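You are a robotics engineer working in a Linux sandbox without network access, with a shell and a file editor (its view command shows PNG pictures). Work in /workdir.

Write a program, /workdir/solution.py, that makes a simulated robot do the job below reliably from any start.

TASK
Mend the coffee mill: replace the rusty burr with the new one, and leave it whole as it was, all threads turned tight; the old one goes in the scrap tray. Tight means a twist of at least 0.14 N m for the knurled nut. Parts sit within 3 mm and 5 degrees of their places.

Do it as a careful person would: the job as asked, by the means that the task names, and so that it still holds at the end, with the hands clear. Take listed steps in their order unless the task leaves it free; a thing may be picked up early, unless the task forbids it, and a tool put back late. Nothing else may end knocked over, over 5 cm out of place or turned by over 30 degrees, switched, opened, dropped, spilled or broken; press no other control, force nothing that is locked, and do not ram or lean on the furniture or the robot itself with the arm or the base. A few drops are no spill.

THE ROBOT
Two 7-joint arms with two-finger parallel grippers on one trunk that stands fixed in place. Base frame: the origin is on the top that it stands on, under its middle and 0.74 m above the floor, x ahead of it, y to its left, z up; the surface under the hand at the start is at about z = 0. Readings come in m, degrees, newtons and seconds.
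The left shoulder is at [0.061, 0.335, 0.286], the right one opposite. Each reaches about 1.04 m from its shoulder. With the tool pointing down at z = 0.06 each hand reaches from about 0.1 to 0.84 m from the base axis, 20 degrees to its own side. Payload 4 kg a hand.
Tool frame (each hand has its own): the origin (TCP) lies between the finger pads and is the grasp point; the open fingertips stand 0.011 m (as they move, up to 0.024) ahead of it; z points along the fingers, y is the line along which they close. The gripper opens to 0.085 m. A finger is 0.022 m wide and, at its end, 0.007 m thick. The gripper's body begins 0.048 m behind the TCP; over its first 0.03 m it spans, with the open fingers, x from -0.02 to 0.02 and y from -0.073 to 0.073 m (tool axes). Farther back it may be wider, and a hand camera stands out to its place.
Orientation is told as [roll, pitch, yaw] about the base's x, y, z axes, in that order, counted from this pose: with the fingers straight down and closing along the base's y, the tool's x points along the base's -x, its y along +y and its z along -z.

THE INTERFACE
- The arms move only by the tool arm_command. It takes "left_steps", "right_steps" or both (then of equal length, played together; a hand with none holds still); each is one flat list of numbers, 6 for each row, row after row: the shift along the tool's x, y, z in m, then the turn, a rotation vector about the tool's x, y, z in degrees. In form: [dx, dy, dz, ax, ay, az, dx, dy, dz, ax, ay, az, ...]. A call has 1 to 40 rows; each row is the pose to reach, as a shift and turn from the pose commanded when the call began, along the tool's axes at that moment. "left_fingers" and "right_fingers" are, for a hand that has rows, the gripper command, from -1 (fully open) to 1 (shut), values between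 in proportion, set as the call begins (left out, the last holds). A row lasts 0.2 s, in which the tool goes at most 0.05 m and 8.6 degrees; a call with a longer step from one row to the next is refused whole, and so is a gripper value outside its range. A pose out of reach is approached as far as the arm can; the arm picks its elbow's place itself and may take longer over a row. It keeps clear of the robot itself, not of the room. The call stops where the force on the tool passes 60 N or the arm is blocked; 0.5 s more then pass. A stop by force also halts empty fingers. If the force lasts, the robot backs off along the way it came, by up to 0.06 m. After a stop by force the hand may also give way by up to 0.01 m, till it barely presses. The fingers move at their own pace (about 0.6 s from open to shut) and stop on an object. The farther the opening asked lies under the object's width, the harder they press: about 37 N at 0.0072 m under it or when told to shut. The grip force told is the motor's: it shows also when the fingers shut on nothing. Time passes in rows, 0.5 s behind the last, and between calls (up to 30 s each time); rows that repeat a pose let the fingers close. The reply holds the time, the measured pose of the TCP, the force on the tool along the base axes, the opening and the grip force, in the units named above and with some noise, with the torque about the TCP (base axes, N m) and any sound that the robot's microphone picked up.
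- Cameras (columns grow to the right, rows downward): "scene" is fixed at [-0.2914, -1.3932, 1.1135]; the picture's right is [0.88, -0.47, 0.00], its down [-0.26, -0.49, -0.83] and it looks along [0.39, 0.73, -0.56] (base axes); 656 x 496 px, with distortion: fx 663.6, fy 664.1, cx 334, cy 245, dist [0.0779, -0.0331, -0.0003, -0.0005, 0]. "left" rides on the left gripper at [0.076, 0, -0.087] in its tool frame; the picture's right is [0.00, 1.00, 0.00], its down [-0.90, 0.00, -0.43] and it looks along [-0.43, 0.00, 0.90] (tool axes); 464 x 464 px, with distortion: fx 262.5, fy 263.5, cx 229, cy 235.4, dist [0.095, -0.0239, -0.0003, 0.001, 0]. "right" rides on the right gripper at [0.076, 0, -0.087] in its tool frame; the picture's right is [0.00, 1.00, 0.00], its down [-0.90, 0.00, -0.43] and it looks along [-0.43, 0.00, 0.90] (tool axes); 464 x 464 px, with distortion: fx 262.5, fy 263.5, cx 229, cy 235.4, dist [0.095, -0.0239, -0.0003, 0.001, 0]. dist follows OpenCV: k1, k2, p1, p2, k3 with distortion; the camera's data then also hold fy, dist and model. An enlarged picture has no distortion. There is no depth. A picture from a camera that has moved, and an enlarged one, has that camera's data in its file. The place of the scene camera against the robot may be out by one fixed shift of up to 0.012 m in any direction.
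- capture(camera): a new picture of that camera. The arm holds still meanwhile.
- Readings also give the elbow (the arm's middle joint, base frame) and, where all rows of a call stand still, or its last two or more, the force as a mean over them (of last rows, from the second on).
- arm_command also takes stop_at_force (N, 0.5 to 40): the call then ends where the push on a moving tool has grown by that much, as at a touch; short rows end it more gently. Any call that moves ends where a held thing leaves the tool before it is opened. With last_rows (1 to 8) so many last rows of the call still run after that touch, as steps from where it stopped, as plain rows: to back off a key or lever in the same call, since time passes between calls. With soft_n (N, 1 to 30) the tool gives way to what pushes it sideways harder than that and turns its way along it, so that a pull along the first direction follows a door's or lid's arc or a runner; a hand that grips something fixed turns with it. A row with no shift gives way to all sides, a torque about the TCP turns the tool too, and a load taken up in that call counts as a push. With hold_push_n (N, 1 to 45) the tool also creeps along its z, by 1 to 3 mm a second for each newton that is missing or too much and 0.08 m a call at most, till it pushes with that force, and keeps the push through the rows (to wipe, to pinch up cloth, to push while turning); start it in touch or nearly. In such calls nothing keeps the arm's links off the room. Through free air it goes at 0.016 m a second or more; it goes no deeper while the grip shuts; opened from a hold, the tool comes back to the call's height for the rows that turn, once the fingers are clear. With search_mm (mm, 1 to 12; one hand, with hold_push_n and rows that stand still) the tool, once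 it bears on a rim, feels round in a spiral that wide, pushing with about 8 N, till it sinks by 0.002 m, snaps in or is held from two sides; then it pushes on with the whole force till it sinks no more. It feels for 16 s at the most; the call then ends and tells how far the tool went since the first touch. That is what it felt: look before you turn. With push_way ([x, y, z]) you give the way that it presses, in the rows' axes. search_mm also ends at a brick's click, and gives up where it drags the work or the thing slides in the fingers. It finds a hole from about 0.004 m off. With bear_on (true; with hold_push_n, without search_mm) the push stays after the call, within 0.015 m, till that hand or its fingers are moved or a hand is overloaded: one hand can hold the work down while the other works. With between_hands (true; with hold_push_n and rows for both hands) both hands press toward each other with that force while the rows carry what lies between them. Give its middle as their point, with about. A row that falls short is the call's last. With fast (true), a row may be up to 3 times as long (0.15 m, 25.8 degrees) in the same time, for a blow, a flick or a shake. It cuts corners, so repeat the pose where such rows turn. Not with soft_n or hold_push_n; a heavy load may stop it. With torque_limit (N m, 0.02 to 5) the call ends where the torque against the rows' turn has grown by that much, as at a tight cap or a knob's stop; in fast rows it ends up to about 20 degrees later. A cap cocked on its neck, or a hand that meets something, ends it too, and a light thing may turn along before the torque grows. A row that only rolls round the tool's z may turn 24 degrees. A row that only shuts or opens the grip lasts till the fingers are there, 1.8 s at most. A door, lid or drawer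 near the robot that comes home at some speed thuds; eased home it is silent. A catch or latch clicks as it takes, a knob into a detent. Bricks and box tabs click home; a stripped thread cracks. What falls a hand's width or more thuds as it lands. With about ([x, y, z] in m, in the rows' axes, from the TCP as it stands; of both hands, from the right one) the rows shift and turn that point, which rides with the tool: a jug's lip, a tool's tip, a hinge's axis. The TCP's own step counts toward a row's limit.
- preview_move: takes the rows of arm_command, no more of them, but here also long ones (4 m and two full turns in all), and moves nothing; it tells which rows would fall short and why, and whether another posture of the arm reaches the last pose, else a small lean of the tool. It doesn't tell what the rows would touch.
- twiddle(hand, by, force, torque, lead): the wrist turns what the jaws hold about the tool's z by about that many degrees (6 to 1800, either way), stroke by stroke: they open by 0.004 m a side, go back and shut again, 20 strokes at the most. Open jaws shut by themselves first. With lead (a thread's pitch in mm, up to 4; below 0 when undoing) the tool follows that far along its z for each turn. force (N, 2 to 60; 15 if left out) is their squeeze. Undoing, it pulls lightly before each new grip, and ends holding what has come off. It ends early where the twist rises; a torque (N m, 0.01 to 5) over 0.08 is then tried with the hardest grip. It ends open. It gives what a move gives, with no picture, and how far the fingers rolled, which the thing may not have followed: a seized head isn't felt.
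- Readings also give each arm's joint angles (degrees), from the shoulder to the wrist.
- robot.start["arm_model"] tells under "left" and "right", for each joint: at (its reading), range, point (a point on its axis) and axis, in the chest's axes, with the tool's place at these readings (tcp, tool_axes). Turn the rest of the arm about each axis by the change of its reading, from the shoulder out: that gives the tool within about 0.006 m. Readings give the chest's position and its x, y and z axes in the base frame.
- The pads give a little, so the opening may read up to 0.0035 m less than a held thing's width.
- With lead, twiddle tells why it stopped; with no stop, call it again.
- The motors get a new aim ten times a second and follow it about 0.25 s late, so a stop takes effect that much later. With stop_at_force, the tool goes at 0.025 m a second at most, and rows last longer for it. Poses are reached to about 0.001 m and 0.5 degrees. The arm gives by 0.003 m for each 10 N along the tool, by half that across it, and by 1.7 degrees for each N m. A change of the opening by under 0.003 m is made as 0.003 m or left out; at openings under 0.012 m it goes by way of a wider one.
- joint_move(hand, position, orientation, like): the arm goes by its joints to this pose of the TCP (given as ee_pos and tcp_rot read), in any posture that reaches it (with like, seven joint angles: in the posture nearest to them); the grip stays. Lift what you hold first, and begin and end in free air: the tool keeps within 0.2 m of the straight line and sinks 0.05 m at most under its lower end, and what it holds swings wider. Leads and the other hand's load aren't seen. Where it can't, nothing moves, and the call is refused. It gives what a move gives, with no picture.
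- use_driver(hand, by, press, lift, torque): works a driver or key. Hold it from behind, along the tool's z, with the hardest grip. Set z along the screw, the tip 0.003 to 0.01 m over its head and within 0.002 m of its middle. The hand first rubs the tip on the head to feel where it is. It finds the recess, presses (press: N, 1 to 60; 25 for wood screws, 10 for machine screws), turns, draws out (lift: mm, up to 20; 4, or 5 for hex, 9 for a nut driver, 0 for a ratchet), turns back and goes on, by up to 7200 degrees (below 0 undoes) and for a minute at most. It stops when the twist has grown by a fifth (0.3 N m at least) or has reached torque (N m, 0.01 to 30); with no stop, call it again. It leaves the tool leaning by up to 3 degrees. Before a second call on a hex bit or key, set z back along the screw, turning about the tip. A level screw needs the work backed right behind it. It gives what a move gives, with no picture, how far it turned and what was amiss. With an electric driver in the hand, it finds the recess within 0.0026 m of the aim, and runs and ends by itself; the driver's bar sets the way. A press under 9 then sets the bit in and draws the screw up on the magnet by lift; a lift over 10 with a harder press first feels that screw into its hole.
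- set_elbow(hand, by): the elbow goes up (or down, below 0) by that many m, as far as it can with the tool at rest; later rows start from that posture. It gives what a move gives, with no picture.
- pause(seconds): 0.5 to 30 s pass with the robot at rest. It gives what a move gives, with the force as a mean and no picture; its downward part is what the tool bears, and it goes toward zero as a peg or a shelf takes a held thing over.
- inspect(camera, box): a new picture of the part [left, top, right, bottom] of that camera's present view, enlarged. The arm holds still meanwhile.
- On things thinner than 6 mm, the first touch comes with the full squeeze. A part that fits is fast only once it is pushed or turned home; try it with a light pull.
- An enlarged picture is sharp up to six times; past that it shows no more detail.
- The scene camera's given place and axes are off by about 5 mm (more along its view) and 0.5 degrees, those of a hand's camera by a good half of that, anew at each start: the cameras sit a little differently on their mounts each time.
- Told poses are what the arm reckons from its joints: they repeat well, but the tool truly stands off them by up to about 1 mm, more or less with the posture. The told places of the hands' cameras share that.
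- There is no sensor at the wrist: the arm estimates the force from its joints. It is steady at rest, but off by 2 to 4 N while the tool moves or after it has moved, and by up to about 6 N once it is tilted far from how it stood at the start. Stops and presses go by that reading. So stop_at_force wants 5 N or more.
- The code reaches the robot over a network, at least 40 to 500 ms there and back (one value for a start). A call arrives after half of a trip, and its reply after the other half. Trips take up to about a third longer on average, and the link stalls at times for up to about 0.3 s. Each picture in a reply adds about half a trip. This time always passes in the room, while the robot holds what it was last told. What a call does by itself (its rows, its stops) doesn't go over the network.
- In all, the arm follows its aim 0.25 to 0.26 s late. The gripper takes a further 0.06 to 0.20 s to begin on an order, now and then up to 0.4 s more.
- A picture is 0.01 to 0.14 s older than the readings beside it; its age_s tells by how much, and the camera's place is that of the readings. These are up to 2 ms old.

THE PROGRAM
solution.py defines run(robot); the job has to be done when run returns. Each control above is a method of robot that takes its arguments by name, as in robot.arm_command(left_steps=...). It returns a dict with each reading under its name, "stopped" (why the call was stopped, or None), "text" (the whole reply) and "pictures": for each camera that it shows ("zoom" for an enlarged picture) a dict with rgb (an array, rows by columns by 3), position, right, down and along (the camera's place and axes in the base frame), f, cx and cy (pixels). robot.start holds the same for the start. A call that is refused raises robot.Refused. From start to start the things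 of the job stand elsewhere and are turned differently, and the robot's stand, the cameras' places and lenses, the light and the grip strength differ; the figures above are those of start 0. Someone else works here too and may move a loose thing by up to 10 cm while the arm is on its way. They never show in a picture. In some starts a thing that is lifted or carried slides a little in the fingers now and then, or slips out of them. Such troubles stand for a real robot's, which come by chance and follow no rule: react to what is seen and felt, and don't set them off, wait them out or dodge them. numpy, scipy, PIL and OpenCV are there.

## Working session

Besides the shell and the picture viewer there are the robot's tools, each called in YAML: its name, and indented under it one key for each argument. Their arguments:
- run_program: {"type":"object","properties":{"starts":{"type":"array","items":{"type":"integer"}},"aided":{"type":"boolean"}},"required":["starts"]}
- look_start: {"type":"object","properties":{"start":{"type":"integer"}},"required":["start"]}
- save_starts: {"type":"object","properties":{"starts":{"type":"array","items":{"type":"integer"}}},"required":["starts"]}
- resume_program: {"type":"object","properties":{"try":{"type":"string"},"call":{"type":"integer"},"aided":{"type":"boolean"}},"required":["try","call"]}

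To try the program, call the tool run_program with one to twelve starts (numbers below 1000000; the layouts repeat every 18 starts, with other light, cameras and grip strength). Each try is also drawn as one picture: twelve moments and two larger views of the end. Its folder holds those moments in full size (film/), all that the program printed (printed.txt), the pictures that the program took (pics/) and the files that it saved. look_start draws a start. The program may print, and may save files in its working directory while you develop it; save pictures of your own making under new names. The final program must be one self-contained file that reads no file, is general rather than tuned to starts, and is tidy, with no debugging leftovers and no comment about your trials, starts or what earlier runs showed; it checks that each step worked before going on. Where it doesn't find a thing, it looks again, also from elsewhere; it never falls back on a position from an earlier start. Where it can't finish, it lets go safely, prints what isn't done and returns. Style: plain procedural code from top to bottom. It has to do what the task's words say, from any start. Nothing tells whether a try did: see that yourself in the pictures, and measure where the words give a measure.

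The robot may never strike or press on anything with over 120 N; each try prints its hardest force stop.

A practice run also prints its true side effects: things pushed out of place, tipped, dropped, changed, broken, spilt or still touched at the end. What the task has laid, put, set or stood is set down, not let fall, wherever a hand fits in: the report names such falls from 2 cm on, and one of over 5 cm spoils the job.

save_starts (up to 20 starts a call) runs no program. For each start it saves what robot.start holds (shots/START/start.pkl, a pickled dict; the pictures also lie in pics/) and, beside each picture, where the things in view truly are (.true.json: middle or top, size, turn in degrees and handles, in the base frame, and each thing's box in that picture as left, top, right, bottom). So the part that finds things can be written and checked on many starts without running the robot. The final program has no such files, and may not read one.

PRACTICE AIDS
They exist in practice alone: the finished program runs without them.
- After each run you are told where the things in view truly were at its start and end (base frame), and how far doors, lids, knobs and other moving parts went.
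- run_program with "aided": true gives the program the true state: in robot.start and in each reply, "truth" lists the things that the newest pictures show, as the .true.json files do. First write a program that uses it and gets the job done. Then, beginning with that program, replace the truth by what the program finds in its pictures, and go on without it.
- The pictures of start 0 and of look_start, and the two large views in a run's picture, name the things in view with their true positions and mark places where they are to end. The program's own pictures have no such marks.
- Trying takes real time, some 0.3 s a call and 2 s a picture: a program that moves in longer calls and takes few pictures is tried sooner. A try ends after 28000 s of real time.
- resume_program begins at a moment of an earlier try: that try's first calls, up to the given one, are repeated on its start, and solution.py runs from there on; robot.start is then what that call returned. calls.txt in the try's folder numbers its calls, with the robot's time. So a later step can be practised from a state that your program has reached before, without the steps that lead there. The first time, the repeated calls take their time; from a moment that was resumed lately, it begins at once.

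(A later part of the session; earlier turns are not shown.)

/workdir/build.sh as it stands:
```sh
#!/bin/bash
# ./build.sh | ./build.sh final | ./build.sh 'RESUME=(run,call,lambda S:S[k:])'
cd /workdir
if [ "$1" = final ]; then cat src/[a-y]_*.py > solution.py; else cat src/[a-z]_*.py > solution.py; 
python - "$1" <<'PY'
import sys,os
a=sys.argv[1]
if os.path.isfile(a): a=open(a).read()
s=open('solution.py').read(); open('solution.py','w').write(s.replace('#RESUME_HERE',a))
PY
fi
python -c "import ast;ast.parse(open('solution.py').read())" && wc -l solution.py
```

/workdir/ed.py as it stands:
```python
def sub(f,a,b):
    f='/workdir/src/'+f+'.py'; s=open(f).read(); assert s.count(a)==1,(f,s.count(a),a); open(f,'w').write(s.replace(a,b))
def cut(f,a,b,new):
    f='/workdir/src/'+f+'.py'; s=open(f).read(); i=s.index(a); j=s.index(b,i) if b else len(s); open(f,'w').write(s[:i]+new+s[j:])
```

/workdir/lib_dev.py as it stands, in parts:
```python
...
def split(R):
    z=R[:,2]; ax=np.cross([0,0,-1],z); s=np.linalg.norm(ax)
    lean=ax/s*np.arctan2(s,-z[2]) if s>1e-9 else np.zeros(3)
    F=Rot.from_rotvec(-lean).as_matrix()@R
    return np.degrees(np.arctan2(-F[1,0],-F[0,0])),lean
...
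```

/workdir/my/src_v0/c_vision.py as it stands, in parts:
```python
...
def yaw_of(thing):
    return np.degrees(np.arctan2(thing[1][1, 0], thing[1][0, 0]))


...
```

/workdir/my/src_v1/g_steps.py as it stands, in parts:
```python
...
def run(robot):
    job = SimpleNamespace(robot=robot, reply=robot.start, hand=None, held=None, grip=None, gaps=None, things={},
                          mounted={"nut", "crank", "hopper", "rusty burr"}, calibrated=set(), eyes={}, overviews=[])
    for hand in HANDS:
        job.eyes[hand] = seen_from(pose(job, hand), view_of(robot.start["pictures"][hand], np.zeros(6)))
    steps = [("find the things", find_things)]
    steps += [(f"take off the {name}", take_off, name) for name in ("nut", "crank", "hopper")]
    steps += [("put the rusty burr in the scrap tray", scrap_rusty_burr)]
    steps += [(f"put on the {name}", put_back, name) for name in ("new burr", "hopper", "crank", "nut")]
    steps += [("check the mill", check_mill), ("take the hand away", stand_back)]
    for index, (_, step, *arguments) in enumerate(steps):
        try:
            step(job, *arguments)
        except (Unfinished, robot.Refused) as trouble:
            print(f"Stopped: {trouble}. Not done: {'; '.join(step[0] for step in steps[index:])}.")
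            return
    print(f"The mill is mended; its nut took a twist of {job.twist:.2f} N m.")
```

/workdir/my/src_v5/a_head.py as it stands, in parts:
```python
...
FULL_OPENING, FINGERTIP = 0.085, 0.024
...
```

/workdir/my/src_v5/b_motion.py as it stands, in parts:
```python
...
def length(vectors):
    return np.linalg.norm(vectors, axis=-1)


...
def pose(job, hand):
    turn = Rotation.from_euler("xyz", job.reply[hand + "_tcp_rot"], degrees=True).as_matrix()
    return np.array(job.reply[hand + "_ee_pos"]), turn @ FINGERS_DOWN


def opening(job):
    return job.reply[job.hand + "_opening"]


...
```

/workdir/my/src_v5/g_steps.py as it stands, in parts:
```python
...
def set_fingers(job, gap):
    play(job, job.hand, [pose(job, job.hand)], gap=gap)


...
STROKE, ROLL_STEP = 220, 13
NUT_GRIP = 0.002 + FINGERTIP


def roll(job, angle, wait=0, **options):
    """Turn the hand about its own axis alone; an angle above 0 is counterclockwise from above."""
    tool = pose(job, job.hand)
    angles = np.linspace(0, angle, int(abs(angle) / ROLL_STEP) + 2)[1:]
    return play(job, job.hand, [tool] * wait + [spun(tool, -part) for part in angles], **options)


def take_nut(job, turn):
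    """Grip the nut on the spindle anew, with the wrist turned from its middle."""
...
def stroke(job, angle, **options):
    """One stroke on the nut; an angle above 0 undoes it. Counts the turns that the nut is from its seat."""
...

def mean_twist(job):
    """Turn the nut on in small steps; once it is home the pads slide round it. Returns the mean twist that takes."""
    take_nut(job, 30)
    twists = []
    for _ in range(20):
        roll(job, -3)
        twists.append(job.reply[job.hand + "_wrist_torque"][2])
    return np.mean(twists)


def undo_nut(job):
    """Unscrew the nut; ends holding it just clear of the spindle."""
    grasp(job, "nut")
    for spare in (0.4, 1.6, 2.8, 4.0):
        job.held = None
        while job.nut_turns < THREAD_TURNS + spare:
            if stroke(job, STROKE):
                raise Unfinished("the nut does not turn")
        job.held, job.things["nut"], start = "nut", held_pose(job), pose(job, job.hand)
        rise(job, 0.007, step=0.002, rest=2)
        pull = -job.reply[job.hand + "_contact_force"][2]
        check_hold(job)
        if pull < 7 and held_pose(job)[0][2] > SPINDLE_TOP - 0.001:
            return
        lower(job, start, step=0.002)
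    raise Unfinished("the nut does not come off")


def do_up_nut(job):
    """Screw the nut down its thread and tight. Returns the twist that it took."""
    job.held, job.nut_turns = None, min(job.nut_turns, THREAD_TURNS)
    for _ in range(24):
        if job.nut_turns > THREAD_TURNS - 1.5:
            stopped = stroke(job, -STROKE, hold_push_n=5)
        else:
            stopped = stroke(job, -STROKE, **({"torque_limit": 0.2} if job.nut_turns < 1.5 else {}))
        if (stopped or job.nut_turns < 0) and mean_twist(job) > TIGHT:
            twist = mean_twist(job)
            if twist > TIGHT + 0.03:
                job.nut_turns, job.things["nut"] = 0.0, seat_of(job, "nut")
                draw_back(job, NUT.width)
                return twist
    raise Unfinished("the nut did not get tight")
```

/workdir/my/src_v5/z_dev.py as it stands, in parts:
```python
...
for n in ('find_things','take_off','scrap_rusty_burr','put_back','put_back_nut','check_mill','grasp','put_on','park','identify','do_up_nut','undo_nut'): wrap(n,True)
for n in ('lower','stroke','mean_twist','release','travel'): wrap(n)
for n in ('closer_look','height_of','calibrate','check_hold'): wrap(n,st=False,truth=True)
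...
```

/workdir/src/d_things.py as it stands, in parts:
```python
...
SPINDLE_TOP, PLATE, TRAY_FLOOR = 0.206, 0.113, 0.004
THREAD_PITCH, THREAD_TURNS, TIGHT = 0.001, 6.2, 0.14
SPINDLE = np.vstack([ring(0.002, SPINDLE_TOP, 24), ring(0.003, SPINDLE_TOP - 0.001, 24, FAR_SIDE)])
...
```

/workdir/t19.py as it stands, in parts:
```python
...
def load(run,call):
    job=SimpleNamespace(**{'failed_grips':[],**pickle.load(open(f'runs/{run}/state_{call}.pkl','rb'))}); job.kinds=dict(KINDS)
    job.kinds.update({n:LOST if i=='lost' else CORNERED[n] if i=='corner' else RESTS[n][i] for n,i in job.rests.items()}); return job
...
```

```bash
cd /workdir && python - <<'E'
import pickle,glob,re
for d in sorted(glob.glob('runs/049_start*')):
    L=pickle.load(open(d+'/log.pkl','rb'))
    a=[l for l in L if 'knurled nut' in l['truth']]
    f,e=a[0]['truth'],a[-1]['truth']
    print(d[-7:], 'nut0',f['knurled nut']['yaw'],'crank0',f['mill crank']['yaw'],'nut1',e['knurled nut']['yaw'],'crank1',e['mill crank']['yaw'],e['knurled nut']['foot_top_z'], open(d+'/printed.txt').read().split('\n')[-2][-20:])
E
ls my | head -80; ls runs | sed 's/_start.*//' | uniq -c | tr '\n' ' '; grep -l twiddle runs/*/calls.txt | head -20
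```

```text
start36 nut0 -112.0 crank0 -112.0 nut1 -99.0 crank1 -111.0 [0.196, 0.214] a twist of 0.30 N m.
start37 nut0 -82.0 crank0 -82.0 nut1 -177.0 crank1 -83.0 [0.196, 0.214] a twist of 0.25 N m.
start38 nut0 -79.0 crank0 -79.0 nut1 155.0 crank1 -78.0 [0.196, 0.214] a twist of 0.19 N m.
start39 nut0 -58.0 crank0 -58.0 nut1 145.0 crank1 -60.0 [0.196, 0.214] a twist of 0.25 N m.
start40 nut0 -123.0 crank0 -123.0 nut1 33.0 crank1 -123.0 [0.196, 0.214] a twist of 0.30 N m.
start41 nut0 153.0 crank0 153.0 nut1 46.0 crank1 151.0 [0.196, 0.214] a twist of 0.32 N m.
start42 nut0 -93.0 crank0 -93.0 nut1 51.0 crank1 -95.0 [0.196, 0.214] a twist of 0.30 N m.
start43 nut0 107.0 crank0 107.0 nut1 -1.0 crank1 106.0 [0.196, 0.214] a twist of 0.22 N m.
start44 nut0 -143.0 crank0 -143.0 nut1 102.0 crank1 -145.0 [0.196, 0.214] a twist of 0.23 N m.
start45 nut0 -133.0 crank0 -133.0 nut1 -108.0 crank1 -133.0 [0.196, 0.214] a twist of 0.35 N m.
start46 nut0 -32.0 crank0 -32.0 nut1 137.0 crank1 -34.0 [0.196, 0.214] a twist of 0.17 N m.
start47 nut0 144.0 crank0 144.0 nut1 -64.0 crank1 142.0 [0.196, 0.214] a twist of 0.26 N m.
a.png
b.png
cal.pkl
close_a.png
exp1.py
exp2.py
exp3.py
exp4.py
exp5.py
fit.png
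height.png
jobs.pkl
m.png
m2.png
mask.png
ov0a.png
ov0b.png
ov1a.png
ov1b.png
ov2a.png
ov2b.png
rect.png
scenes_a.png
src_v0
src_v1
src_v2
src_v3
src_v4
src_v5
survey_a.png
      1 002       1 003       1 004       1 005       1 006       1 007       1 008       1 009       1 010       1 011       1 012       1 013       1 014       1 015       4 016       4 017       3 018      12 019       3 020       2 021       4 022       6 023       1 024       2 025       4 026       1 027      12 028       1 029       1 030       7 031       1 032       1 033       1 034       8 035       1 036       1 037       1 038       1 039       8 040       1 041       9 042       1 043       1 044       1 045       1 046       1 047       1 048      12 049 runs/003_start0/calls.txt
runs/005_start5/calls.txt
runs/006_start5/calls.txt
runs/007_start5/calls.txt
runs/015_start0/calls.txt
```

```bash
cd /workdir && for r in 003_start0 005_start5 006_start5 007_start5 015_start0; do echo == $r; grep -c twiddle runs/$r/calls.txt; cut -c1-400 runs/$r/printed.txt | grep -i -B1 -A2 'twidd\|roll\|twist' | head -24; done
```

```text
== 003_start0
1
stops so far: 3
fingers rolled: -360.0
strokes: 4
[{'name': 'coffee mill', 'centre': [0.306, -0.002, 0.103], 'size': [0.136, 0.136, 0.206], 'yaw': -112.0, 'tilt': 0, 'foot_top_z': [0.0, 0.206]}, {'name': 'new burr', 'centre': [0.2, 0.155, 0.041], 'size': [0.044, 0.044, 0.082], 'yaw': -74.0, 'tilt': 0, 'foot_top_z': [0.0, 0.082]}, {'name': 'copper hopper', 'centre': [0.306, -0.002, 0.144], 'size': [0.101, 0.098, 0.062], 'yaw': -112.0, 'tilt': 0, '
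== 005_start5
5
 left t 94.0 pos [0.6251, 0.4659, 0.2257] rot [0.5, 0.2, -1.2] F [1.3, 0.8, -0.3] T [-0.18, 0.4, -0.07] open 0.0425 0.1 J [7.6, 45.6, 46.7, 63.2, -31.1, 82.9, -145.6] stop None
    {'stopped': None, 'fingers rolled': -720.0, 'strokes': 6}
   TRUTH mill [0.626, 0.467, 0.103] y153.0 t0 [0.0, 0.206] | nut [0.626, 0.467, 0.207] y162.0 t0 [0.198, 0.216] | crank [0.584, 0.482, 0.199] y161.0 t4 [0.176, 0.223] | hopper [0.626, 0.467, 0.144] y153.0 t0 [0.113, 0.176] | burr [0.625, 0.467, 0.154] y161.0 t0 [0.113, 0.195] | new [0.791, 0.491, 0.041] y40.0 t0 [0.0, 0.082]
 left t 163.1 pos [0.6253, 0.4664, 0.229] rot [0.0, 0.3, -0.9] F [1.4, 1.0, 1.9] T [-0.21, 0.23, -0.06] open 0.0411 0.1 J [5.1, 44.5, 41.5, 62.2, -27.7, 82.7, -148.0] stop None
    {'stopped': None, 'fingers rolled': -720.0, 'strokes': 5}
   TRUTH mill [0.626, 0.467, 0.103] y153.0 t0 [0.0, 0.206] | nut [0.626, 0.467, 0.209] y164.0 t0 [0.2, 0.218] | crank [0.584, 0.482, 0.199] y161.0 t4 [0.176, 0.223] | hopper [0.626, 0.467, 0.144] y153.0 t0 [0.113, 0.176] | burr [0.625, 0.467, 0.154] y161.0 t0 [0.113, 0.195] | new [0.791, 0.491, 0.041] y40.0 t0 [0.0, 0.082]
 left t 232.6 pos [0.6263, 0.4662, 0.2318] rot [-0.4, 0.3, -1.2] F [1.1, 0.9, 0.7] T [-0.16, 0.24, -0.04] open 0.0411 0.1 J [4.0, 44.2, 39.7, 61.3, -26.9, 83.2, -148.4] stop None
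    {'stopped': None, 'fingers rolled': -720.0, 'strokes': 5}
   TRUTH mill [0.626, 0.467, 0.103] y153.0 t0 [0.0, 0.206] | nut [0.626, 0.467, 0.211] y163.0 t0 [0.202, 0.22] | crank [0.584, 0.482, 0.199] y161.0 t4 [0.176, 0.223] | hopper [0.626, 0.467, 0.144] y153.0 t0 [0.113, 0.176] | burr [0.625, 0.467, 0.154] y161.0 t0 [0.113, 0.195] | new [0.791, 0.491, 0.041] y40.0 t0 [0.0, 0.082]
 left t 299.3 pos [0.6255, 0.4663, 0.2338] rot [0.2, -0.8, -108.8] F [0.3, 0.5, -1.4] T [-0.13, 0.01, -0.18] open 0.0408 0.1 J [-6.9, 40.9, 15.3, 61.0, -10.9, 79.6, -50.6] stop it turns too hard, or the strokes slip, at about 0.54 N m
    {'stopped': 'it turns too hard, or the strokes slip, at about 0.54 N m', 'fingers rolled': -280.0, 'strokes': 7}
   TRUTH mill [0.626, 0.467, 0.103] y153.0 t0 [0.0, 0.206] | nut [0.626, 0.467, 0.211] y163.0 t0 [0.202, 0.22] | crank [0.584, 0.481, 0.199] y161.0 t4 [0.176, 0.223] | hopper [0.626, 0.467, 0.144] y153.0 t0 [0.113, 0.176] | burr [0.625, 0.467, 0.154] y161.0 t0 [0.113, 0.195] | new [0.791, 0.491, 0.041] y40.0 t0 [0.0, 0.082]
 left t 338.3 pos [0.6262, 0.4668, 0.2429] rot [0.9, -0.1, 169.0] F [-0.9, 2.4, -0.5] T [-0.37, -0.07, -0.02] open 0.0 30.2 J [-15.7, 40.9, -3.4, 58.7, 1.4, 80.9, 23.9] stop the grip shut on nothing
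    {'stopped': 'the grip shut on nothing', 'fingers rolled': -159.0, 'strokes': 4}
   TRUTH mill [0.626, 0.467, 0.103] y153.0 t0 [0.0, 0.206] | nut [0.626, 0.467, 0.211] y157.0 t0 [0.202, 0.22] | crank [0.584, 0.482, 0.199] y161.0 t4 [0.176, 0.223] | hopper [0.626, 0.467, 0.144] y153.0 t0 [0.113, 0.176] | burr [0.625, 0.467, 0.154] y161.0 t0 [0.113, 0.195] | new [0.791, 0.491, 0.041] y40.0 t0 [0.0, 0.082]
 left t 339.7 pos [0.6259, 0.4668, 0.2724] rot [0.9, 0.0, 169.0] F [-0.5, 1.0, -2.0] T [-0.15, -0.03, 0.03] open 0.0 30.5 J [-15.6, 40.2, -3.3, 54.5, 1.3, 85.7, 24.0] stop None
== 006_start5
3
== 007_start5
3
== 015_start0
4
 right t 456.6 pos [0.3061, -0.0018, 0.2214] rot [0.2, -0.1, -16.3] F [0.8, -0.3, 2.3] T [0.15, 0.16, -0.14] open 0.0404 0.1 J [7.2, 57.6, -97.7, 99.0, 57.0, 91.5, 54.8] stop None
tw right t 471.0 pos [0.3064, -0.0022, 0.2206] rot [0.0, -0.2, -94.7] F [0.1, 0.4, -0.1] T [-0.02, 0.01, -0.09] open 0.0412 0.0 J [7.4, 41.2, -77.4, 98.7, 41.6, 75.4, -8.5] stop the twist at the wrist rose to the torque asked for
    {'stopped': 'the twist at the wrist rose to the torque asked for', 'fingers rolled': 71.0, 'strokes': 3}
   TRUTH mill [0.306, -0.002, 0.103] y-112.0 t0 [0.0, 0.206] | nut [0.306, -0.002, 0.205] y9.0 t0 [0.196, 0.214] | crank [0.289, -0.042, 0.201] y-113.0 t2 [0.18, 0.222] | hopper [0.306, -0.002, 0.144] y-109.0 t0 [0.113, 0.176] | new [0.306, -0.002, 0.154] y-23.0 t0 [0.113, 0.195]
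tw right t 483.3 pos [0.3064, -0.0023, 0.2205] rot [-0.1, -0.3, -96.9] F [1.0, 0.8, 0.3] T [-0.05, 0.26, -0.15] open 0.0412 0.1 J [7.7, 40.3, -76.0, 98.7, 40.5, 74.6, -9.5] stop the twist at the wrist rose to the torque asked for
    {'stopped': 'the twist at the wrist rose to the torque asked for', 'fingers rolled': 2.0, 'strokes': 2}
   TRUTH mill [0.306, -0.002, 0.103] y-112.0 t0 [0.0, 0.206] | nut [0.306, -0.002, 0.205] y7.0 t0 [0.196, 0.214] | crank [0.289, -0.042, 0.201] y-113.0 t2 [0.18, 0.222] | hopper [0.306, -0.002, 0.144] y-109.0 t0 [0.113, 0.176] | new [0.306, -0.002, 0.154] y-23.0 t0 [0.113, 0.195]
tw right t 495.6 pos [0.3065, -0.0021, 0.2203] rot [-0.1, -0.3, -99.2] F [0.3, -0.8, -0.4] T [0.04, 0.19, -0.01] open 0.0412 0.0 J [8.1, 39.3, -74.4, 98.7, 39.4, 73.7, -10.7] stop the twist at the wrist rose to the torque asked for
    {'stopped': 'the twist at the wrist rose to the torque asked for', 'fingers rolled': 2.0, 'strokes': 2}
   TRUTH mill [0.306, -0.002, 0.103] y-112.0 t0 [0.0, 0.206] | nut [0.306, -0.002, 0.205] y5.0 t0 [0.196, 0.214] | crank [0.289, -0.042, 0.201] y-113.0 t2 [0.18, 0.222] | hopper [0.306, -0.002, 0.144] y-109.0 t0 [0.113, 0.176] | new [0.306, -0.002, 0.154] y-23.0 t0 [0.113, 0.195]
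tw right t 508.1 pos [0.3065, -0.002, 0.2202] rot [-0.1, -0.5, -106.3] F [0.0, -0.8, -0.3] T [0.13, -0.02, 0.15] open 0.0416 0.2 J [9.0, 37.6, -71.6, 98.5, 37.3, 72.5, -15.8] stop the twist at the wrist rose to the torque asked for
    {'stopped': 'the twist at the wrist rose to the torque asked for', 'fingers rolled': 2.0, 'strokes': 2}
   TRUTH mill [0.306, -0.002, 0.103] y-112.0 t0 [0.0, 0.206] | nut [0.306, -0.002, 0.205] y1.0 t0 [0.196, 0.214] | crank [0.289, -0.042, 0.201] y-114.0 t2 [0.18, 0.222] | hopper [0.306, -0.002, 0.144] y-109.0 t0 [0.113, 0.176] | new [0.306, -0.002, 0.154] y-23.0 t0 [0.113, 0.195]
533.8 [0.36, 0.29, 0.24, 0.03, 0.15, 0.39, 0.51, 0.6, 0.47, 0.45, 0.31, 0.22, 0.28, 0.02, 0.06, 0.2, 0.46, 0.46, 0.29, 0.29, 0.16, 0.09, 0.21, 0.13] 0.27791666666666665
```

```bash
cd /workdir && cp runs/049_start46/state_891.pkl runs/049_start46/state_335.pkl && cat > my/exp6.py <<'E'
def exp(job):
    job.nut_turns=0.3
    def series(tag,n=20,d=-3,**o):
        T=[];O=[]
        for _ in range(n):
            roll(job,d,**o); T.append(job.reply[job.hand+'_wrist_torque'][2]); O.append(round(opening(job)*1e3,1))
        print(tag,'mean %.3f'%np.mean(T),'F',job.reply[job.hand+'_contact_force'],'\n  T',T,'\n  O',O)
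    take_nut(job,30); series('free')
    stroke(job,-220); job.nut_turns=0
    take_nut(job,30); series('home')
    series('home2')
    take_nut(job,30); series('fine',40,-1.5)
    P=[]
    for _ in range(8):
        job.reply=job.robot.pause(seconds=1.5); P.append(job.reply[job.hand+'_wrist_torque'][2])
    print('pauses',P)
    set_fingers(job,0.04); series('open')
    take_nut(job,30); series('push',hold_push_n=8)
    raise SystemExit
RESUME=("runs/049_start46",335,exp)
E
./build.sh my/exp6.py
```

```text
1829 solution.py
```

resume_program:
  try: "runs/049_start46"
  call: 335
  aided: true

```text
start 46: the program ran to its end; ended at 744 s after 166 calls; force stops 0; side effects: handmill crank is still touched; handmill nut is still touched; picture: runs/050_start46/film.png
truly, at the start (base frame, m): coffee mill middle [0.243, -0.079, 0.103], turned -32.0 degrees; grounds drawer middle [0.234, -0.095, 0.044], turned -32.0 degrees; new burr middle [0.22, 0.124, 0.041], turned -139.0 degrees; copper hopper middle [0.243, -0.079, 0.144], turned -32.0 degrees; mill crank middle [0.281, -0.103, 0.201], turned -32.0 degrees; knurled nut middle [0.243, -0.079, 0.205], turned -32.0 degrees; rusty burr middle [0.244, -0.079, 0.154], turned -32.0 degrees; leaflet middle [0.579, -0.168, 0.133], turned -95.0 degrees; stoneware weight middle [0.345, 0.253, 0.013], turned -90.0 degrees
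truly, at the end (base frame, m): coffee mill middle [0.243, -0.079, 0.103], turned -32.0 degrees; grounds drawer middle [0.234, -0.094, 0.044], turned -32.0 degrees; new burr middle [0.244, -0.079, 0.154], turned -123.0 degrees; copper hopper middle [0.244, -0.078, 0.144], turned -30.0 degrees; mill crank middle [0.279, -0.104, 0.202], turned -36.0 degrees; knurled nut middle [0.243, -0.079, 0.205], turned 137.0 degrees; leaflet middle [0.579, -0.168, 0.133], turned -95.0 degrees; stoneware weight middle [0.345, 0.253, 0.013], turned -90.0 degrees; screw lid middle [0.255, 0.325, 0.022], turned -90.0 degrees
free mean -0.022 F [3.8, -1.2, 1.2] 
  T [0.07, -0.04, -0.01, -0.02, -0.1, -0.08, -0.07, -0.08, 0.06, 0.07, 0.0, -0.02, 0.01, -0.01, -0.11, -0.08, -0.08, -0.01, 0.0, 0.05] 
  O [27.9, 27.9, 27.9, 27.9, 27.9, 27.9, 27.9, 27.9, 27.9, 27.9, 27.9, 27.9, 27.9, 27.9, 27.9, 27.9, 27.9, 27.9, 27.9, 27.9]
home mean 0.155 F [3.6, -2.9, -0.5] 
  T [0.26, 0.15, 0.06, 0.04, 0.06, -0.03, 0.07, 0.19, 0.26, 0.28, 0.18, 0.24, 0.19, 0.05, 0.04, -0.09, 0.08, 0.3, 0.46, 0.31] 
  O [27.9, 27.9, 27.9, 27.9, 27.6, 27.6, 27.3, 27.3, 27.6, 27.6, 27.9, 27.9, 27.9, 27.9, 27.6, 27.6, 27.3, 27.3, 27.3, 27.6]
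home2 mean 0.198 F [1.0, -4.1, 2.2] 
  T [0.22, 0.12, 0.06, 0.08, 0.04, 0.02, 0.19, 0.34, 0.49, 0.39, 0.4, 0.28, 0.21, 0.1, 0.03, -0.08, 0.01, 0.25, 0.42, 0.39] 
  O [27.9, 27.9, 27.9, 27.9, 27.6, 27.6, 27.3, 27.3, 27.3, 27.6, 27.9, 27.9, 27.9, 27.9, 27.6, 27.6, 27.3, 27.3, 27.3, 27.6]
fine mean 0.160 F [3.5, -0.8, 1.7] 
  T [0.22, 0.23, 0.16, 0.13, 0.16, 0.08, 0.09, 0.08, 0.07, 0.09, 0.01, -0.11, -0.07, 0.03, 0.08, 0.22, 0.29, 0.37, 0.28, 0.27, 0.31, 0.34, 0.21, 0.18, 0.17, 0.2, 0.23, 0.21, 0.04, 0.13, 0.07, 0.03, -0.01, 0.0, 0.08, 0.2, 0.32, 0.33, 0.33, 0.34] 
  O [27.6, 27.9, 27.9, 27.9, 27.9, 27.9, 27.9, 27.9, 27.6, 27.6, 27.6, 27.6, 27.3, 27.3, 26.7, 27.3, 27.3, 27.3, 27.6, 27.6, 27.6, 27.9, 27.9, 27.9, 27.9, 27.9, 27.9, 27.9, 27.6, 27.6, 27.6, 27.6, 27.3, 27.3, 26.7, 27.3, 27.3, 27.3, 27.6, 27.6]
pauses [0.32, 0.29, 0.27, 0.26, 0.19, 0.17, 0.18, 0.16]
open mean -0.079 F [1.1, 1.1, 2.1] 
  T [-0.03, -0.04, -0.03, 0.02, -0.06, -0.13, -0.16, -0.18, -0.14, -0.12, -0.16, -0.09, -0.1, -0.09, -0.05, -0.03, -0.03, -0.03, -0.03, -0.1] 
  O [39.7, 39.7, 39.7, 39.7, 40.0, 39.7, 40.0, 40.0, 40.0, 40.0, 40.0, 40.0, 40.0, 40.0, 40.0, 40.0, 40.0, 40.0, 40.0, 40.0]
push mean 0.138 F [2.9, -5.2, 9.3] 
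  T [0.26, 0.27, 0.12, 0.22, 0.06, -0.1, -0.15, 0.13, 0.21, 0.21, 0.18, 0.15, 0.05, 0.08, 0.05, 0.06, 0.1, 0.28, 0.38, 0.21] 
  O [27.6, 27.9, 27.9, 27.9, 27.6, 27.6, 27.3, 27.3, 27.3, 27.6, 27.9, 27.9, 27.9, 27.9, 27.6, 27.6, 27.3, 27.3, 27.3, 27.6]
```

```bash
cd /workdir && python - <<'E'
from ed import *
cut('g_steps','def mean_twist(job):','def undo_nut(job):','''def crest_twist(job):
    """Turn the nut on in small steps; once it is home the pads ride over its corners. Returns the twist that takes."""
    take_nut(job, 30)
    twists, phases = [], []
    for _ in range(20):
        roll(job, -3)
        twists.append(job.reply[job.hand + "_wrist_torque"][2])
        phases.append(NUT_CORNERS * np.radians(yaw_of(pose(job, job.hand))))
    waves = np.column_stack([np.ones(len(phases)), np.cos(phases), np.sin(phases)])
    mean, *wave = np.linalg.lstsq(waves, twists, rcond=None)[0]
    return mean + length(wave)


''')
sub('g_steps','''        if (stopped or job.nut_turns < 0) and mean_twist(job) > TIGHT:
            twist = mean_twist(job)
            if twist > TIGHT + 0.03:''','''        if (stopped or job.nut_turns < 0) and crest_twist(job) > TIGHT + TWIST_DOUBT:
            twist = crest_twist(job)
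            if twist > TIGHT + TWIST_DOUBT:''')
sub('g_steps','''NUT_GRIP = 0.002 + FINGERTIP
''','''NUT_GRIP = 0.002 + FINGERTIP
TWIST_DOUBT = 0.07      # how far a twist that is reckoned from the joints may be out
''')
sub('d_things','THREAD_PITCH, THREAD_TURNS, TIGHT = 0.001, 6.2, 0.14','THREAD_PITCH, THREAD_TURNS, NUT_CORNERS, TIGHT = 0.001, 6.2, 12, 0.14')
sub('z_dev',"'mean_twist'","'crest_twist'")
E
grep -n "def crest_twist" -A 14 src/g_steps.py; cat src/c_vision.py src/e_room.py
```

```text
229:def crest_twist(job):
230-    """Turn the nut on in small steps; once it is home the pads ride over its corners. Returns the twist that takes."""
231-    take_nut(job, 30)
232-    twists, phases = [], []
233-    for _ in range(20):
234-        roll(job, -3)
235-        twists.append(job.reply[job.hand + "_wrist_torque"][2])
236-        phases.append(NUT_CORNERS * np.radians(yaw_of(pose(job, job.hand))))
237-    waves = np.column_stack([np.ones(len(phases)), np.cos(phases), np.sin(phases)])
238-    mean, *wave = np.linalg.lstsq(waves, twists, rcond=None)[0]
239-    return mean + length(wave)
240-
241-
242-def undo_nut(job):
243-    """Unscrew the nut; ends holding it just clear of the spindle."""

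# ---------------------------------------------------------------- pictures

def view_of(picture, mount):
    """A picture with its camera's data; mount is the camera's own shift and turn from its told pose."""
    axes = np.array([picture["right"], picture["down"], picture["along"]], float).T
    return SimpleNamespace(
        rgb=np.asarray(picture["rgb"], np.float32), position=np.array(picture["position"], float),
        axes=Rotation.from_matrix(axes).as_matrix(), focal=np.array([picture["f"], picture.get("fy", picture["f"])]),
        middle=np.array([picture["cx"], picture["cy"]]) - 0.5, bend=np.array(picture.get("dist", [0.0] * 5), float),
        mount=mount)


def seen_from(frame, view):
    """The same view, told in another frame."""
    position, axes = joined(inverse(frame), (view.position, view.axes))
    return SimpleNamespace(**{**vars(view), "position": position, "axes": axes})


def camera_pose(view):
    """The camera's place and axes, put right by what is known of its mount."""
    return view.position + view.axes @ view.mount[:3], view.axes @ turned(view.mount[3:])


def pixels(view, points):
    place, axes = camera_pose(view)
    local = (points - place) @ axes
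    x, y = np.moveaxis(np.clip(local[..., :2] / np.maximum(local[..., 2:], 1e-3), -1.3, 1.3), -1, 0)
    k1, k2, p1, p2 = view.bend[:4]
    square = x * x + y * y
    stretch = 1 + k1 * square + k2 * square ** 2
    bent = np.stack([x * stretch + 2 * p1 * x * y + p2 * (square + 2 * x * x),
                     y * stretch + 2 * p2 * x * y + p1 * (square + 2 * y * y)], -1)
    return bent * view.focal + view.middle


def sampled(image, spots):
    """The image at a 2-d array of pixel positions, zero outside of it."""
    return cv2.remap(image, np.ascontiguousarray(spots, np.float32), None, cv2.INTER_LINEAR)


def blurred(image, sigma):
    return cv2.GaussianBlur(image, (0, 0), sigma)


def level_grid(middle, reach, cell, z):
    """Points of a level square, indexed by x and then y."""
    steps = np.arange(-round(reach / cell), round(reach / cell) + 1) * cell
    x, y = np.meshgrid(middle[0] + steps, middle[1] + steps, indexing="ij")
    return np.stack([x, y, np.full_like(x, z)], -1)


def tints(view):
    """How green and how red each pixel is, whatever the brightness."""
    red, green, blue = np.moveaxis(np.log(blurred(view.rgb, 0.8) + 12), -1, 0)
    return green - (red + blue) / 2, red - green


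def bare_table(view):
    """Mask of the pixels that show the table's smooth green top."""
    greenness = tints(view)[0]
    smooth = np.log(blurred(view.rgb, 0.9) + 25)
    slope = np.hypot(*np.gradient(smooth, axis=(0, 1))).max(-1)
    likely = (greenness > 0.05) & (slope < 0.02)
    if likely.mean() < 0.02:
        return np.zeros(likely.shape, np.float32)
    usual = np.median(greenness[likely])
    mask = (greenness > 0.62 * usual) & (greenness < 1.75 * usual) & (slope < 0.022 + 2 * np.median(slope[likely]))
    patches, count = ndimage.label(cv2.morphologyEx(mask.astype(np.uint8), cv2.MORPH_OPEN, np.ones((7, 7))))
    return ((np.bincount(patches.ravel()) > 500)[patches] & (patches > 0)).astype(np.float32)


# ---------------------------------------------------------------- finding a shape by its edges
# A shape is an array of edge points: x, y, z, the edge's direction, and the side from which it shows.

ALWAYS, NEAR_SIDE, FAR_SIDE = 0, 1, -1


def ring(radius, z, count, shows=ALWAYS, x=0.0, y=0.0):
    angles = np.arange(count) * 2 * np.pi / count
    cos, sin, zero = np.cos(angles), np.sin(angles), np.zeros(count)
    return np.c_[x + radius * cos, y + radius * sin, z + zero, -sin, cos, zero, shows + zero]


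def line(start, end, count, shows=ALWAYS):
    way = np.subtract(end, start)
    shares = 0.06 + 0.88 * (np.arange(count)[:, None] + 0.5) / count
    return np.c_[start + shares * way, np.tile(way / np.linalg.norm(way), (count, 1)), np.full(count, shows)]


def oblong(half_x, half_y, z, count, shows=ALWAYS):
    corners = [(half_x, half_y, z), (-half_x, half_y, z), (-half_x, -half_y, z), (half_x, -half_y, z)]
    return np.vstack([line(corners[index - 1], corners[index], count, shows) for index in range(4)])


def placed(shape, thing):
    return np.c_[thing[0] + shape[:, :3] @ thing[1].T, shape[:, 3:6] @ thing[1].T, shape[:, 6]]


def matches(view, shape, symmetry, middle, reach, cell, count):
    """The upright poses around a place at which a shape's edges match the picture best."""
    radius = np.linalg.norm(shape[:, :2], axis=1).max()
    yaws = np.arange(0, max(symmetry, 0.1), min(np.degrees(1.5 * cell / radius), 10))
    margin = int(radius / cell) + 2
    size = 2 * round(reach / cell) + 1
    depth = np.linalg.norm(view.position - middle)
    image = blurred(view.rgb, max(0.3, 0.4 * cell * view.focal[0] / depth))
    inside = cv2.erode(np.ones(image.shape[:2], np.float32), np.ones((9, 9)), borderValue=0)
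    maps = np.zeros((len(yaws), size, size), np.float32)
    heights = np.round(shape[:, 2] / (2 * cell))
    for height in np.unique(heights):
        level = shape[heights == height]
        z = level[:, 2].mean()
        spots = pixels(view, level_grid(middle, (size // 2 + margin) * cell, cell, middle[2] + z))
        slope_x, slope_y = np.gradient(sampled(image, spots), axis=(0, 1))
        flow = ((slope_x + 1j * slope_y) ** 2).sum(-1) * (sampled(inside, spots) > 0.99)
        flow /= np.abs(flow) + 60
        real, imaginary = blurred(flow.real.copy(), 0.7), blurred(flow.imag.copy(), 0.7)
        for index, yaw in enumerate(yaws):
            turn = np.exp(1j * np.radians(yaw))
            offsets, ways = (level[:, 0] + 1j * level[:, 1]) * turn / cell, ((level[:, 3] + 1j * level[:, 4]) * turn) ** 2
            for offset, way in zip(offsets, ways.astype(np.complex64)):
                x, y = margin + round(offset.real), margin + round(offset.imag)
                maps[index] -= way.real * real[x:x + size, y:y + size] + way.imag * imaginary[x:x + size, y:y + size]
    best = maps.max(0)
    peaks = np.argwhere(best == ndimage.maximum_filter(best, 9))
    peaks = peaks[np.argsort(-best[tuple(peaks.T)])[:count]]
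    return [upright(middle + np.r_[peak - len(best) // 2, 0] * cell, yaws[maps[:, peak[0], peak[1]].argmax()])
            for peak in peaks]


def edge_offsets(view, shape, thing, window):
    """For each point of a placed shape: where it is, the way across its edge, how far off the picture's edge
    lies that way, and how distinct that edge is (0 to 1)."""
    edges = placed(shape, thing)
    facing = np.sum(np.cross(edges[:, 3:6], thing[1][:, 2]) * (view.position - edges[:, :3]), axis=1)
    points, ways = np.hsplit(edges[edges[:, 6] * facing >= 0, :6], 2)
    sights = points - camera_pose(view)[0]
    across = np.cross(sights, ways)
    across /= np.linalg.norm(across, axis=1, keepdims=True)
    pixel = np.median(sights @ view.axes[:, 2]) / view.focal[0]
    step = max(window / 12, pixel / 2)
    steps = np.arange(-int(window / step) - 2, int(window / step) + 3) * step
    probes = points[:, None] + steps[:, None] * across[:, None]
    image = blurred(view.rgb, max(0.7, 0.8 * step / pixel))
    spots = [pixels(view, probes + slide * pixel * ways[:, None]) for slide in (-2, 0, 2)]
    slopes = np.linalg.norm(np.gradient(np.mean([sampled(image, spot) for spot in spots], 0), axis=1), axis=-1)
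    slopes *= max(1, pixel / step)
    is_peak = (slopes[:, 1:-1] >= slopes[:, :-2]) & (slopes[:, 1:-1] > slopes[:, 2:])
    rating = np.sqrt(slopes[:, 1:-1]) * is_peak * np.exp(-0.7 * (steps[1:-1] / window) ** 2)
    peak = rating.argmax(1) + 1
    before, top, after = (slopes[np.arange(len(peak)), peak + shift] for shift in (-1, 0, 1))
    offsets = steps[peak] + step * np.clip((after - before) / (2 * np.maximum(2 * top - before - after, 1e-6)), -1, 1)
    seen = ((spots[1] > 3) & (spots[1] < np.array(view.rgb.shape[1::-1]) - 4)).all((1, 2)) & is_peak.any(1)
    return points, across, offsets, np.clip((top - 2) / 6, 0, 1) * seen


def fitted(views, shape, thing, slack, windows, mount_slack=None):
    """Move a shape onto the pictures' edges. slack tells how far it may be off (3 shifts in m, 3 turns in
    degrees); with mount_slack the camera's mount is fitted as well. Returns the pose and the share of edges found."""
    free_mount = mount_slack is not None
    stiffness = 0.001 / np.r_[slack, mount_slack if free_mount else np.ones(6)]
    change, start, mount = np.zeros(12), thing, views[0].mount
    for window in np.repeat(windows, 2):
        rows, offsets, weights = [], [], []
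        for view in views:
            points, across, offset, weight = edge_offsets(view, shape, thing, window)
            place, axes = camera_pose(view)
            camera = -np.c_[across @ axes, np.radians(np.cross(points - place, across)) @ axes] * free_mount
            rows.append(np.c_[across, np.radians(np.cross(points - thing[0], across)), camera])
            offsets.append(offset)
            weights.append(weight)
        rows, offsets, weights = np.vstack(rows), np.concatenate(offsets), np.concatenate(weights)
        step = np.zeros(12)
        for scale in (1.0, 0.6, 0.4, 0.3):
            trust = weights / (1 + ((offsets - rows @ step) / (scale * window)) ** 2) ** 2
            step = np.linalg.solve(rows.T * trust @ rows + np.diag(stiffness ** 2),
                                   rows.T * trust @ offsets - stiffness ** 2 * change)
        change += step
        thing = start[0] + change[:3], turned(change[3:6]) @ start[1]
        if free_mount:
            for view in views:
                view.mount = mount + change[6:]
    return thing, np.mean(weights * (np.abs(offsets - rows @ step) < 0.4 * windows[-1]))


# ---------------------------------------------------------------- the room on the table

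CHART_MIDDLE, CHART_REACH, CHART_CELL = np.array([0.35, 0.0, 0.0]), 0.8, 0.01
CHART = level_grid(CHART_MIDDLE, CHART_REACH, CHART_CELL, 0)
CHART_LEVELS = np.arange(0, 0.33, 0.02)
TRUNK = [(-0.02, 0, 0.045, 0.8), (0.015, 0, 0.05, 0.15)]        # x, y, radius and top
HAND_BALLS = np.array(                                           # x, y, z and radius, in the tool's frame
    [(0, side * y, z, radius) for y, z, radius in ((0.024, 0.012, 0.012), (0.03, -0.016, 0.018), (0.045, -0.055, 0.027))
     for side in (-1, 1)]
    + [(0.068, y, -0.1, 0.032) for y in (-0.025, 0.025)]
    + [(0, 0, z, 0.048) for z in (-0.1, -0.15, -0.2, -0.25)] + [(0, 0, -WRIST_TO_TCP, 0.065)])
FINGER_BALLS = 4


def past_the_fingers(view):
    """Mask of the part of a plain picture that the open fingers leave free."""
    mask = np.zeros(view.rgb.shape[:2], np.float32)
    mask[3:275, 3:-3] = mask[275:430, 150:310] = 1
    return mask


def chart_room(job):
    """Chart where the table is bare, and how far each cell above it is from clutter. A cell counts as free air
    if the table shows through it or, allowing for things that lean, through those below it.
    The job's own things are left out."""
    masks = [bare_table(view) * past_the_fingers(view) for view in job.overviews]
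    free = np.stack([np.max([sampled(mask, pixels(view, CHART + z * UP))
                             for view, mask in zip(job.overviews, masks)], 0) for z in CHART_LEVELS], -1) > 0.5
    for name, thing in job.things.items():
        free[apart(CHART, thing[0]) < KINDS[name].radius + 0.015] = True
    job.bare = free[..., 0].copy()
    for level in range(1, len(CHART_LEVELS)):
        free[..., level] |= ndimage.minimum_filter(free[..., level - 1], 3 if level % 4 == 2 else 1)
    free = np.pad(free, ((0, 0), (0, 0), (0, 8)), constant_values=True)
    job.gaps = ndimage.distance_transform_edt(free, sampling=(CHART_CELL, CHART_CELL, CHART_LEVELS[1])) - CHART_CELL / 2


def charted(chart, points):
    """What a flat or a solid chart holds at these points."""
    index = (points - CHART[0, 0]) / (CHART_CELL, CHART_CELL, CHART_LEVELS[1])
    return ndimage.map_coordinates(chart, np.moveaxis(index, -1, 0)[:chart.ndim], order=1, mode="nearest")


def columns(job, ignored):
    """The job's things as upright cylinders: x, y, radius and top."""
    return [(*(thing[0] + thing[1] @ (x, y, 0))[:2], radius, thing[0][2] + top)
            for name, thing in job.things.items() if name not in ignored
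            for x, y, radius, top in job.kinds[name].columns]


def table_room(job, ignored):
    """Chart of how far each cell of the table is from anything that stands on it, and from its edge."""
    room = (ndimage.distance_transform_edt(job.bare) - ndimage.distance_transform_edt(~job.bare)) * CHART_CELL
    for x, y, radius, _ in columns(job, ignored):
        room = np.minimum(room, apart(CHART, np.array([x, y, 0])) - radius)
    return room


def loose_parts(job, name):
    """The other parts that are known to be somewhere on the table."""
    return [other for other in RESTS if other in job.things and other not in {name, job.held} | job.mounted
            and job.kinds[other] is not LOST]


def is_vacant(job, name, place):
    """Whether a thing can be at a place: not where the mill or another part is, and not amid the clutter."""
    return (all(length(job.things[other][0] - place) > 0.02 for other in loose_parts(job, name) if name != "tray")
            and (name == "mill" or length(job.things["mill"][0] - place) > 0.065)
            and (job.gaps is None or charted(table_room(job, job.things), place[None])[0] > -0.02))


def brink(job):
    """Chart of how close each cell is to the table's edge: 1 at the edge, falling to 0 within."""
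    top = np.zeros(job.bare.shape, np.uint8)
    cv2.fillConvexPoly(top, cv2.convexHull(cv2.findNonZero(ndimage.binary_opening(job.bare, iterations=3) * np.uint8(1))), 1)
    return np.exp(-ndimage.distance_transform_edt(top, sampling=CHART_CELL) / 0.1)


def clearance(job, hand, tool, ignored, load=()):
    """The least gap between the hand or arm and anything around; load adds the balls of a held part."""
    elbow, wrist = arm_points(hand, *tool)
    balls = [(tool[0] + tool[1] @ ball[:3], ball[3]) for ball in [*HAND_BALLS, *load]]
    balls += [(middle, 0.05) for middle in np.linspace(wrist, elbow, 5)[1:]]
    balls += [(elbow + share * (SHOULDER[hand] - elbow), 0.05) for share in (0.2, 0.4, 0.6)]
    middles, radii = np.stack([middle for middle, _ in balls], -2), np.array([radius for _, radius in balls])
    gaps = np.full(middles.shape[:-1], np.inf) if job.gaps is None else charted(job.gaps, middles)
    gaps[..., :FINGER_BALLS] += 0.015       # the chart errs on the safe side by about so much
    body = slice(FINGER_BALLS, len(HAND_BALLS))
    gaps[..., body] = np.minimum(gaps[..., body], middles[..., body, 2])
    robot = TRUNK + [(*SHOULDER[arm][:2], 0.06, 0.35 if arm == hand else 0.8) for arm in HANDS]
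    for x, y, radius, top in robot + columns(job, ignored):
        beside = np.hypot(middles[..., 0] - x, middles[..., 1] - y) - radius
        gaps = np.minimum(gaps, np.hypot(np.maximum(beside, 0), np.maximum(middles[..., 2] - top, 0)))
    return (gaps - radii).min(-1)


def ease(job, hand, tool, lift=0.0, ignored=()):
    """Rates a pose, and the way up from it, by the margin (m) that it leaves; EASY at best, below 0 it won't do."""
    twist = np.abs(wrist_turn(hand, *tool) - 180)
    margin = np.min([-overreach(hand, *tool), -overreach(hand, *raised(tool, lift)), 0.001 * (145 - twist),
                     clearance(job, hand, tool, ignored)], 0)
    return np.minimum(margin, EASY) - 2e-5 * twist


# ---------------------------------------------------------------- choosing hands, grips, places and ways

SPINS = np.arange(0, 360, 10)
CARRY_HEIGHT, WAY_CELL = 0.04, 0.025


def clear_height(place):
    """How far a part has to rise from a place to be in free air."""
    return max(SPINDLE_TOP + 0.025 - place[2], 0.0) if place[2] > 0.1 else CARRY_HEIGHT


def ease_with(job, hand, name, thing, grip):
    """Rates holding a part at poses that are either all on the spindle or all elsewhere."""
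    place = thing[0].reshape(-1, 3)[0]
    on_spindle = apart(place, job.things["mill"][0]) < 0.006
    return ease(job, hand, joined(thing, grip), clear_height(place), {name} | ({"mill"} | job.mounted if on_spindle else set()))


def awkwardness(tool, former):
    """A little for a tool that leans, and for one that has to turn far from a former pose."""
    return 4e-6 * tilt_of(tool) ** 2 + 4e-5 * angle_between(tool, former)


def best_grip(job, name, targets=None):
    """The margin, the hand and its pose in the part's frame that best suit both where the part is
    and one of the poses to which it may go. Grips like those that have failed are shunned."""
    grips, options = job.kinds[name].grips, []
    tools = joined(job.things[name], grips)
    shunned = sum(0.015 * (angle_between(tools, tool) < 25) * (length(tools[0] - tool[0]) < 0.02) for tool in job.failed_grips)
    for hand in HANDS:
        here = ease_with(job, hand, name, job.things[name], grips)
        there, awkward = np.full((1, len(here)), EASY), awkwardness(tools, tools)
        if targets:
            ends = targets[0][..., None, :], targets[1][:, None]
            there = ease_with(job, hand, name, ends, grips)
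            awkward = awkward + awkwardness(joined(ends, grips), tools)
        margin = np.minimum(here, there)
        rating = margin + 0.1 * np.maximum(here, there) - awkward - shunned - 0.012 * (hand != job.hand)
        end, index = np.unravel_index(rating.argmax(), rating.shape)
        options.append((rating[end, index], margin[end, index], hand, (grips[0][index], grips[1][index])))
    return max(options, key=lambda option: option[0])[1:]


def turns_of(thing, symmetry):
    """A pose at all its turns by multiples of symmetry."""
    return stacked([spun(thing, spin) for spin in SPINS[SPINS % max(symmetry, 1) == 0]])


def best_of(job, targets, cost=0.0):
    """The margin and the pose, of several, that is easiest to reach with the held part."""
    margin = ease_with(job, job.hand, job.held, targets, job.grip)
    index = np.argmax(margin - awkwardness(joined(targets, job.grip), pose(job, job.hand)) - cost)
    return margin[index], (targets[0][index], targets[1][index])


def parking_places(job, name, near, every=1):
    """Poses for a part on the bare table, away from all else and close to a place, with what each costs;
    every thins them out."""
    kind = job.kinds[name]
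    spare = (table_room(job, {name}) - kind.radius)[::2, ::2].ravel()
    spots = CHART[::2, ::2].reshape(-1, 3)
    reach = apart(spots, SHOULDER[job.hand])
    seen = ndimage.distance_transform_edt(sampled(bare_table(job.glance), pixels(job.glance, CHART)) > 0.5, CHART_CELL)
    risk = 0.1 * brink(job) + 0.04 * (seen < kind.radius + 0.01)
    cost = (0.2 * apart(spots, near) - np.minimum(spare, 0.06) + risk[::2, ::2].ravel()) / 3
    chosen = [index for index in np.argsort(cost) if spare[index] > 0.015 and 0.27 < reach[index] < 0.7][:150]
    if not chosen:
        raise Unfinished(f"there is no free place for the {name}")
    index, spin = (grid.ravel()[::every] for grid in np.meshgrid(chosen, SPINS[::2]))
    return upright(spots[index] - kind.middle * heading(spin), spin), cost[index]


def low_way(job, goal):
    """Poses that take the held part to a tool pose: low, over the bare table, and clear of everything.
    None if there is no such way."""
    hand, start = job.hand, pose(job, job.hand)
    outline = placed(job.kinds[job.held].hull, inverse(job.grip))[:, :3]
    hang = max(-(outline @ start[1][2]).min(), -(outline @ goal[1][2]).min())
    low, high = np.minimum(start[0], goal[0]) - 0.3, np.maximum(start[0], goal[0]) + 0.3
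    low[2], high[2] = CARRY_HEIGHT + hang, 0.36 + hang
    grid = np.meshgrid(*[np.arange(*limits, WAY_CELL) for limits in zip(low, high)])
    places = np.vstack([start[0], goal[0], np.stack(grid, -1).reshape(-1, 3)])
    share = length(places - start[0]) / (length(places - start[0]) + length(places - goal[0]) + 1e-9)
    first, last = coordinates(hand, start), coordinates(hand, goal)
    rows = np.c_[places, first[3:] + np.outer(share, (last - first)[3:])]
    tools = tool_at(rows)
    load = [np.r_[point, 0.003] for point in thinned(outline)]
    margin = np.minimum(clearance(job, hand, tools, {job.held}, load), EASY - 2 * overreach(hand, *tools))
    exposure = charted(1 + 3 * np.exp(-np.maximum(table_room(job, {job.held}), 0) / 0.05) + 30 * brink(job), places)
    cost = 0.05 + np.abs(places[:, 2] - hang) * exposure + 0.1 * (np.maximum(EASY - margin, 0) / 0.01) ** 3
    one, other = spatial.cKDTree(places).query_pairs(1.8 * WAY_CELL, output_type="ndarray").T
    links = (length(places[one] - places[other]) + 1e-6) * (cost[one] + cost[other])
    graph = sparse.csr_matrix((links, (one, other)), shape=(len(places),) * 2)
    way, following = [0], dijkstra(graph, directed=False, indices=1, return_predecessors=True)[1]
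    while way[-1] > 1 or len(way) == 1:
        way.append(following[way[-1]])
    if way[-1] != 1 or margin[way].min() < min(0.01, *margin[:2]) - 0.004:
        return None
    smooth = ndimage.gaussian_filter1d(rows[way], 0.7, axis=0, mode="nearest")
    stations = [start] + [tool_at(row) for row in smooth[1:-1]] + [goal]
    return [tool for pair in zip(stations, stations[1:]) for tool in path_between(hand, *pair)]


def viewpoints(job, hand, place):
    """Poses from which the hand's camera looks down on a place from different sides, the best first."""
    tools = []
    for turn in (180, 90, 270):
        yaw = azimuth(hand, place) + turn
        spot = at(place, LOOK_Z) + 0.045 * heading(yaw)
        spot -= max(apart(spot, SHOULDER[hand]) - 0.85, 0) * heading(azimuth(hand, spot))
        spot += max(0.15 - apart(spot, ORIGIN), 0) * at(spot, 0) / apart(spot, ORIGIN)
        tools.append((spot, eased(hand, spot, tool_axes(yaw))))
    return [tool for tool in tools if ease(job, hand, tool) > -0.01]
```

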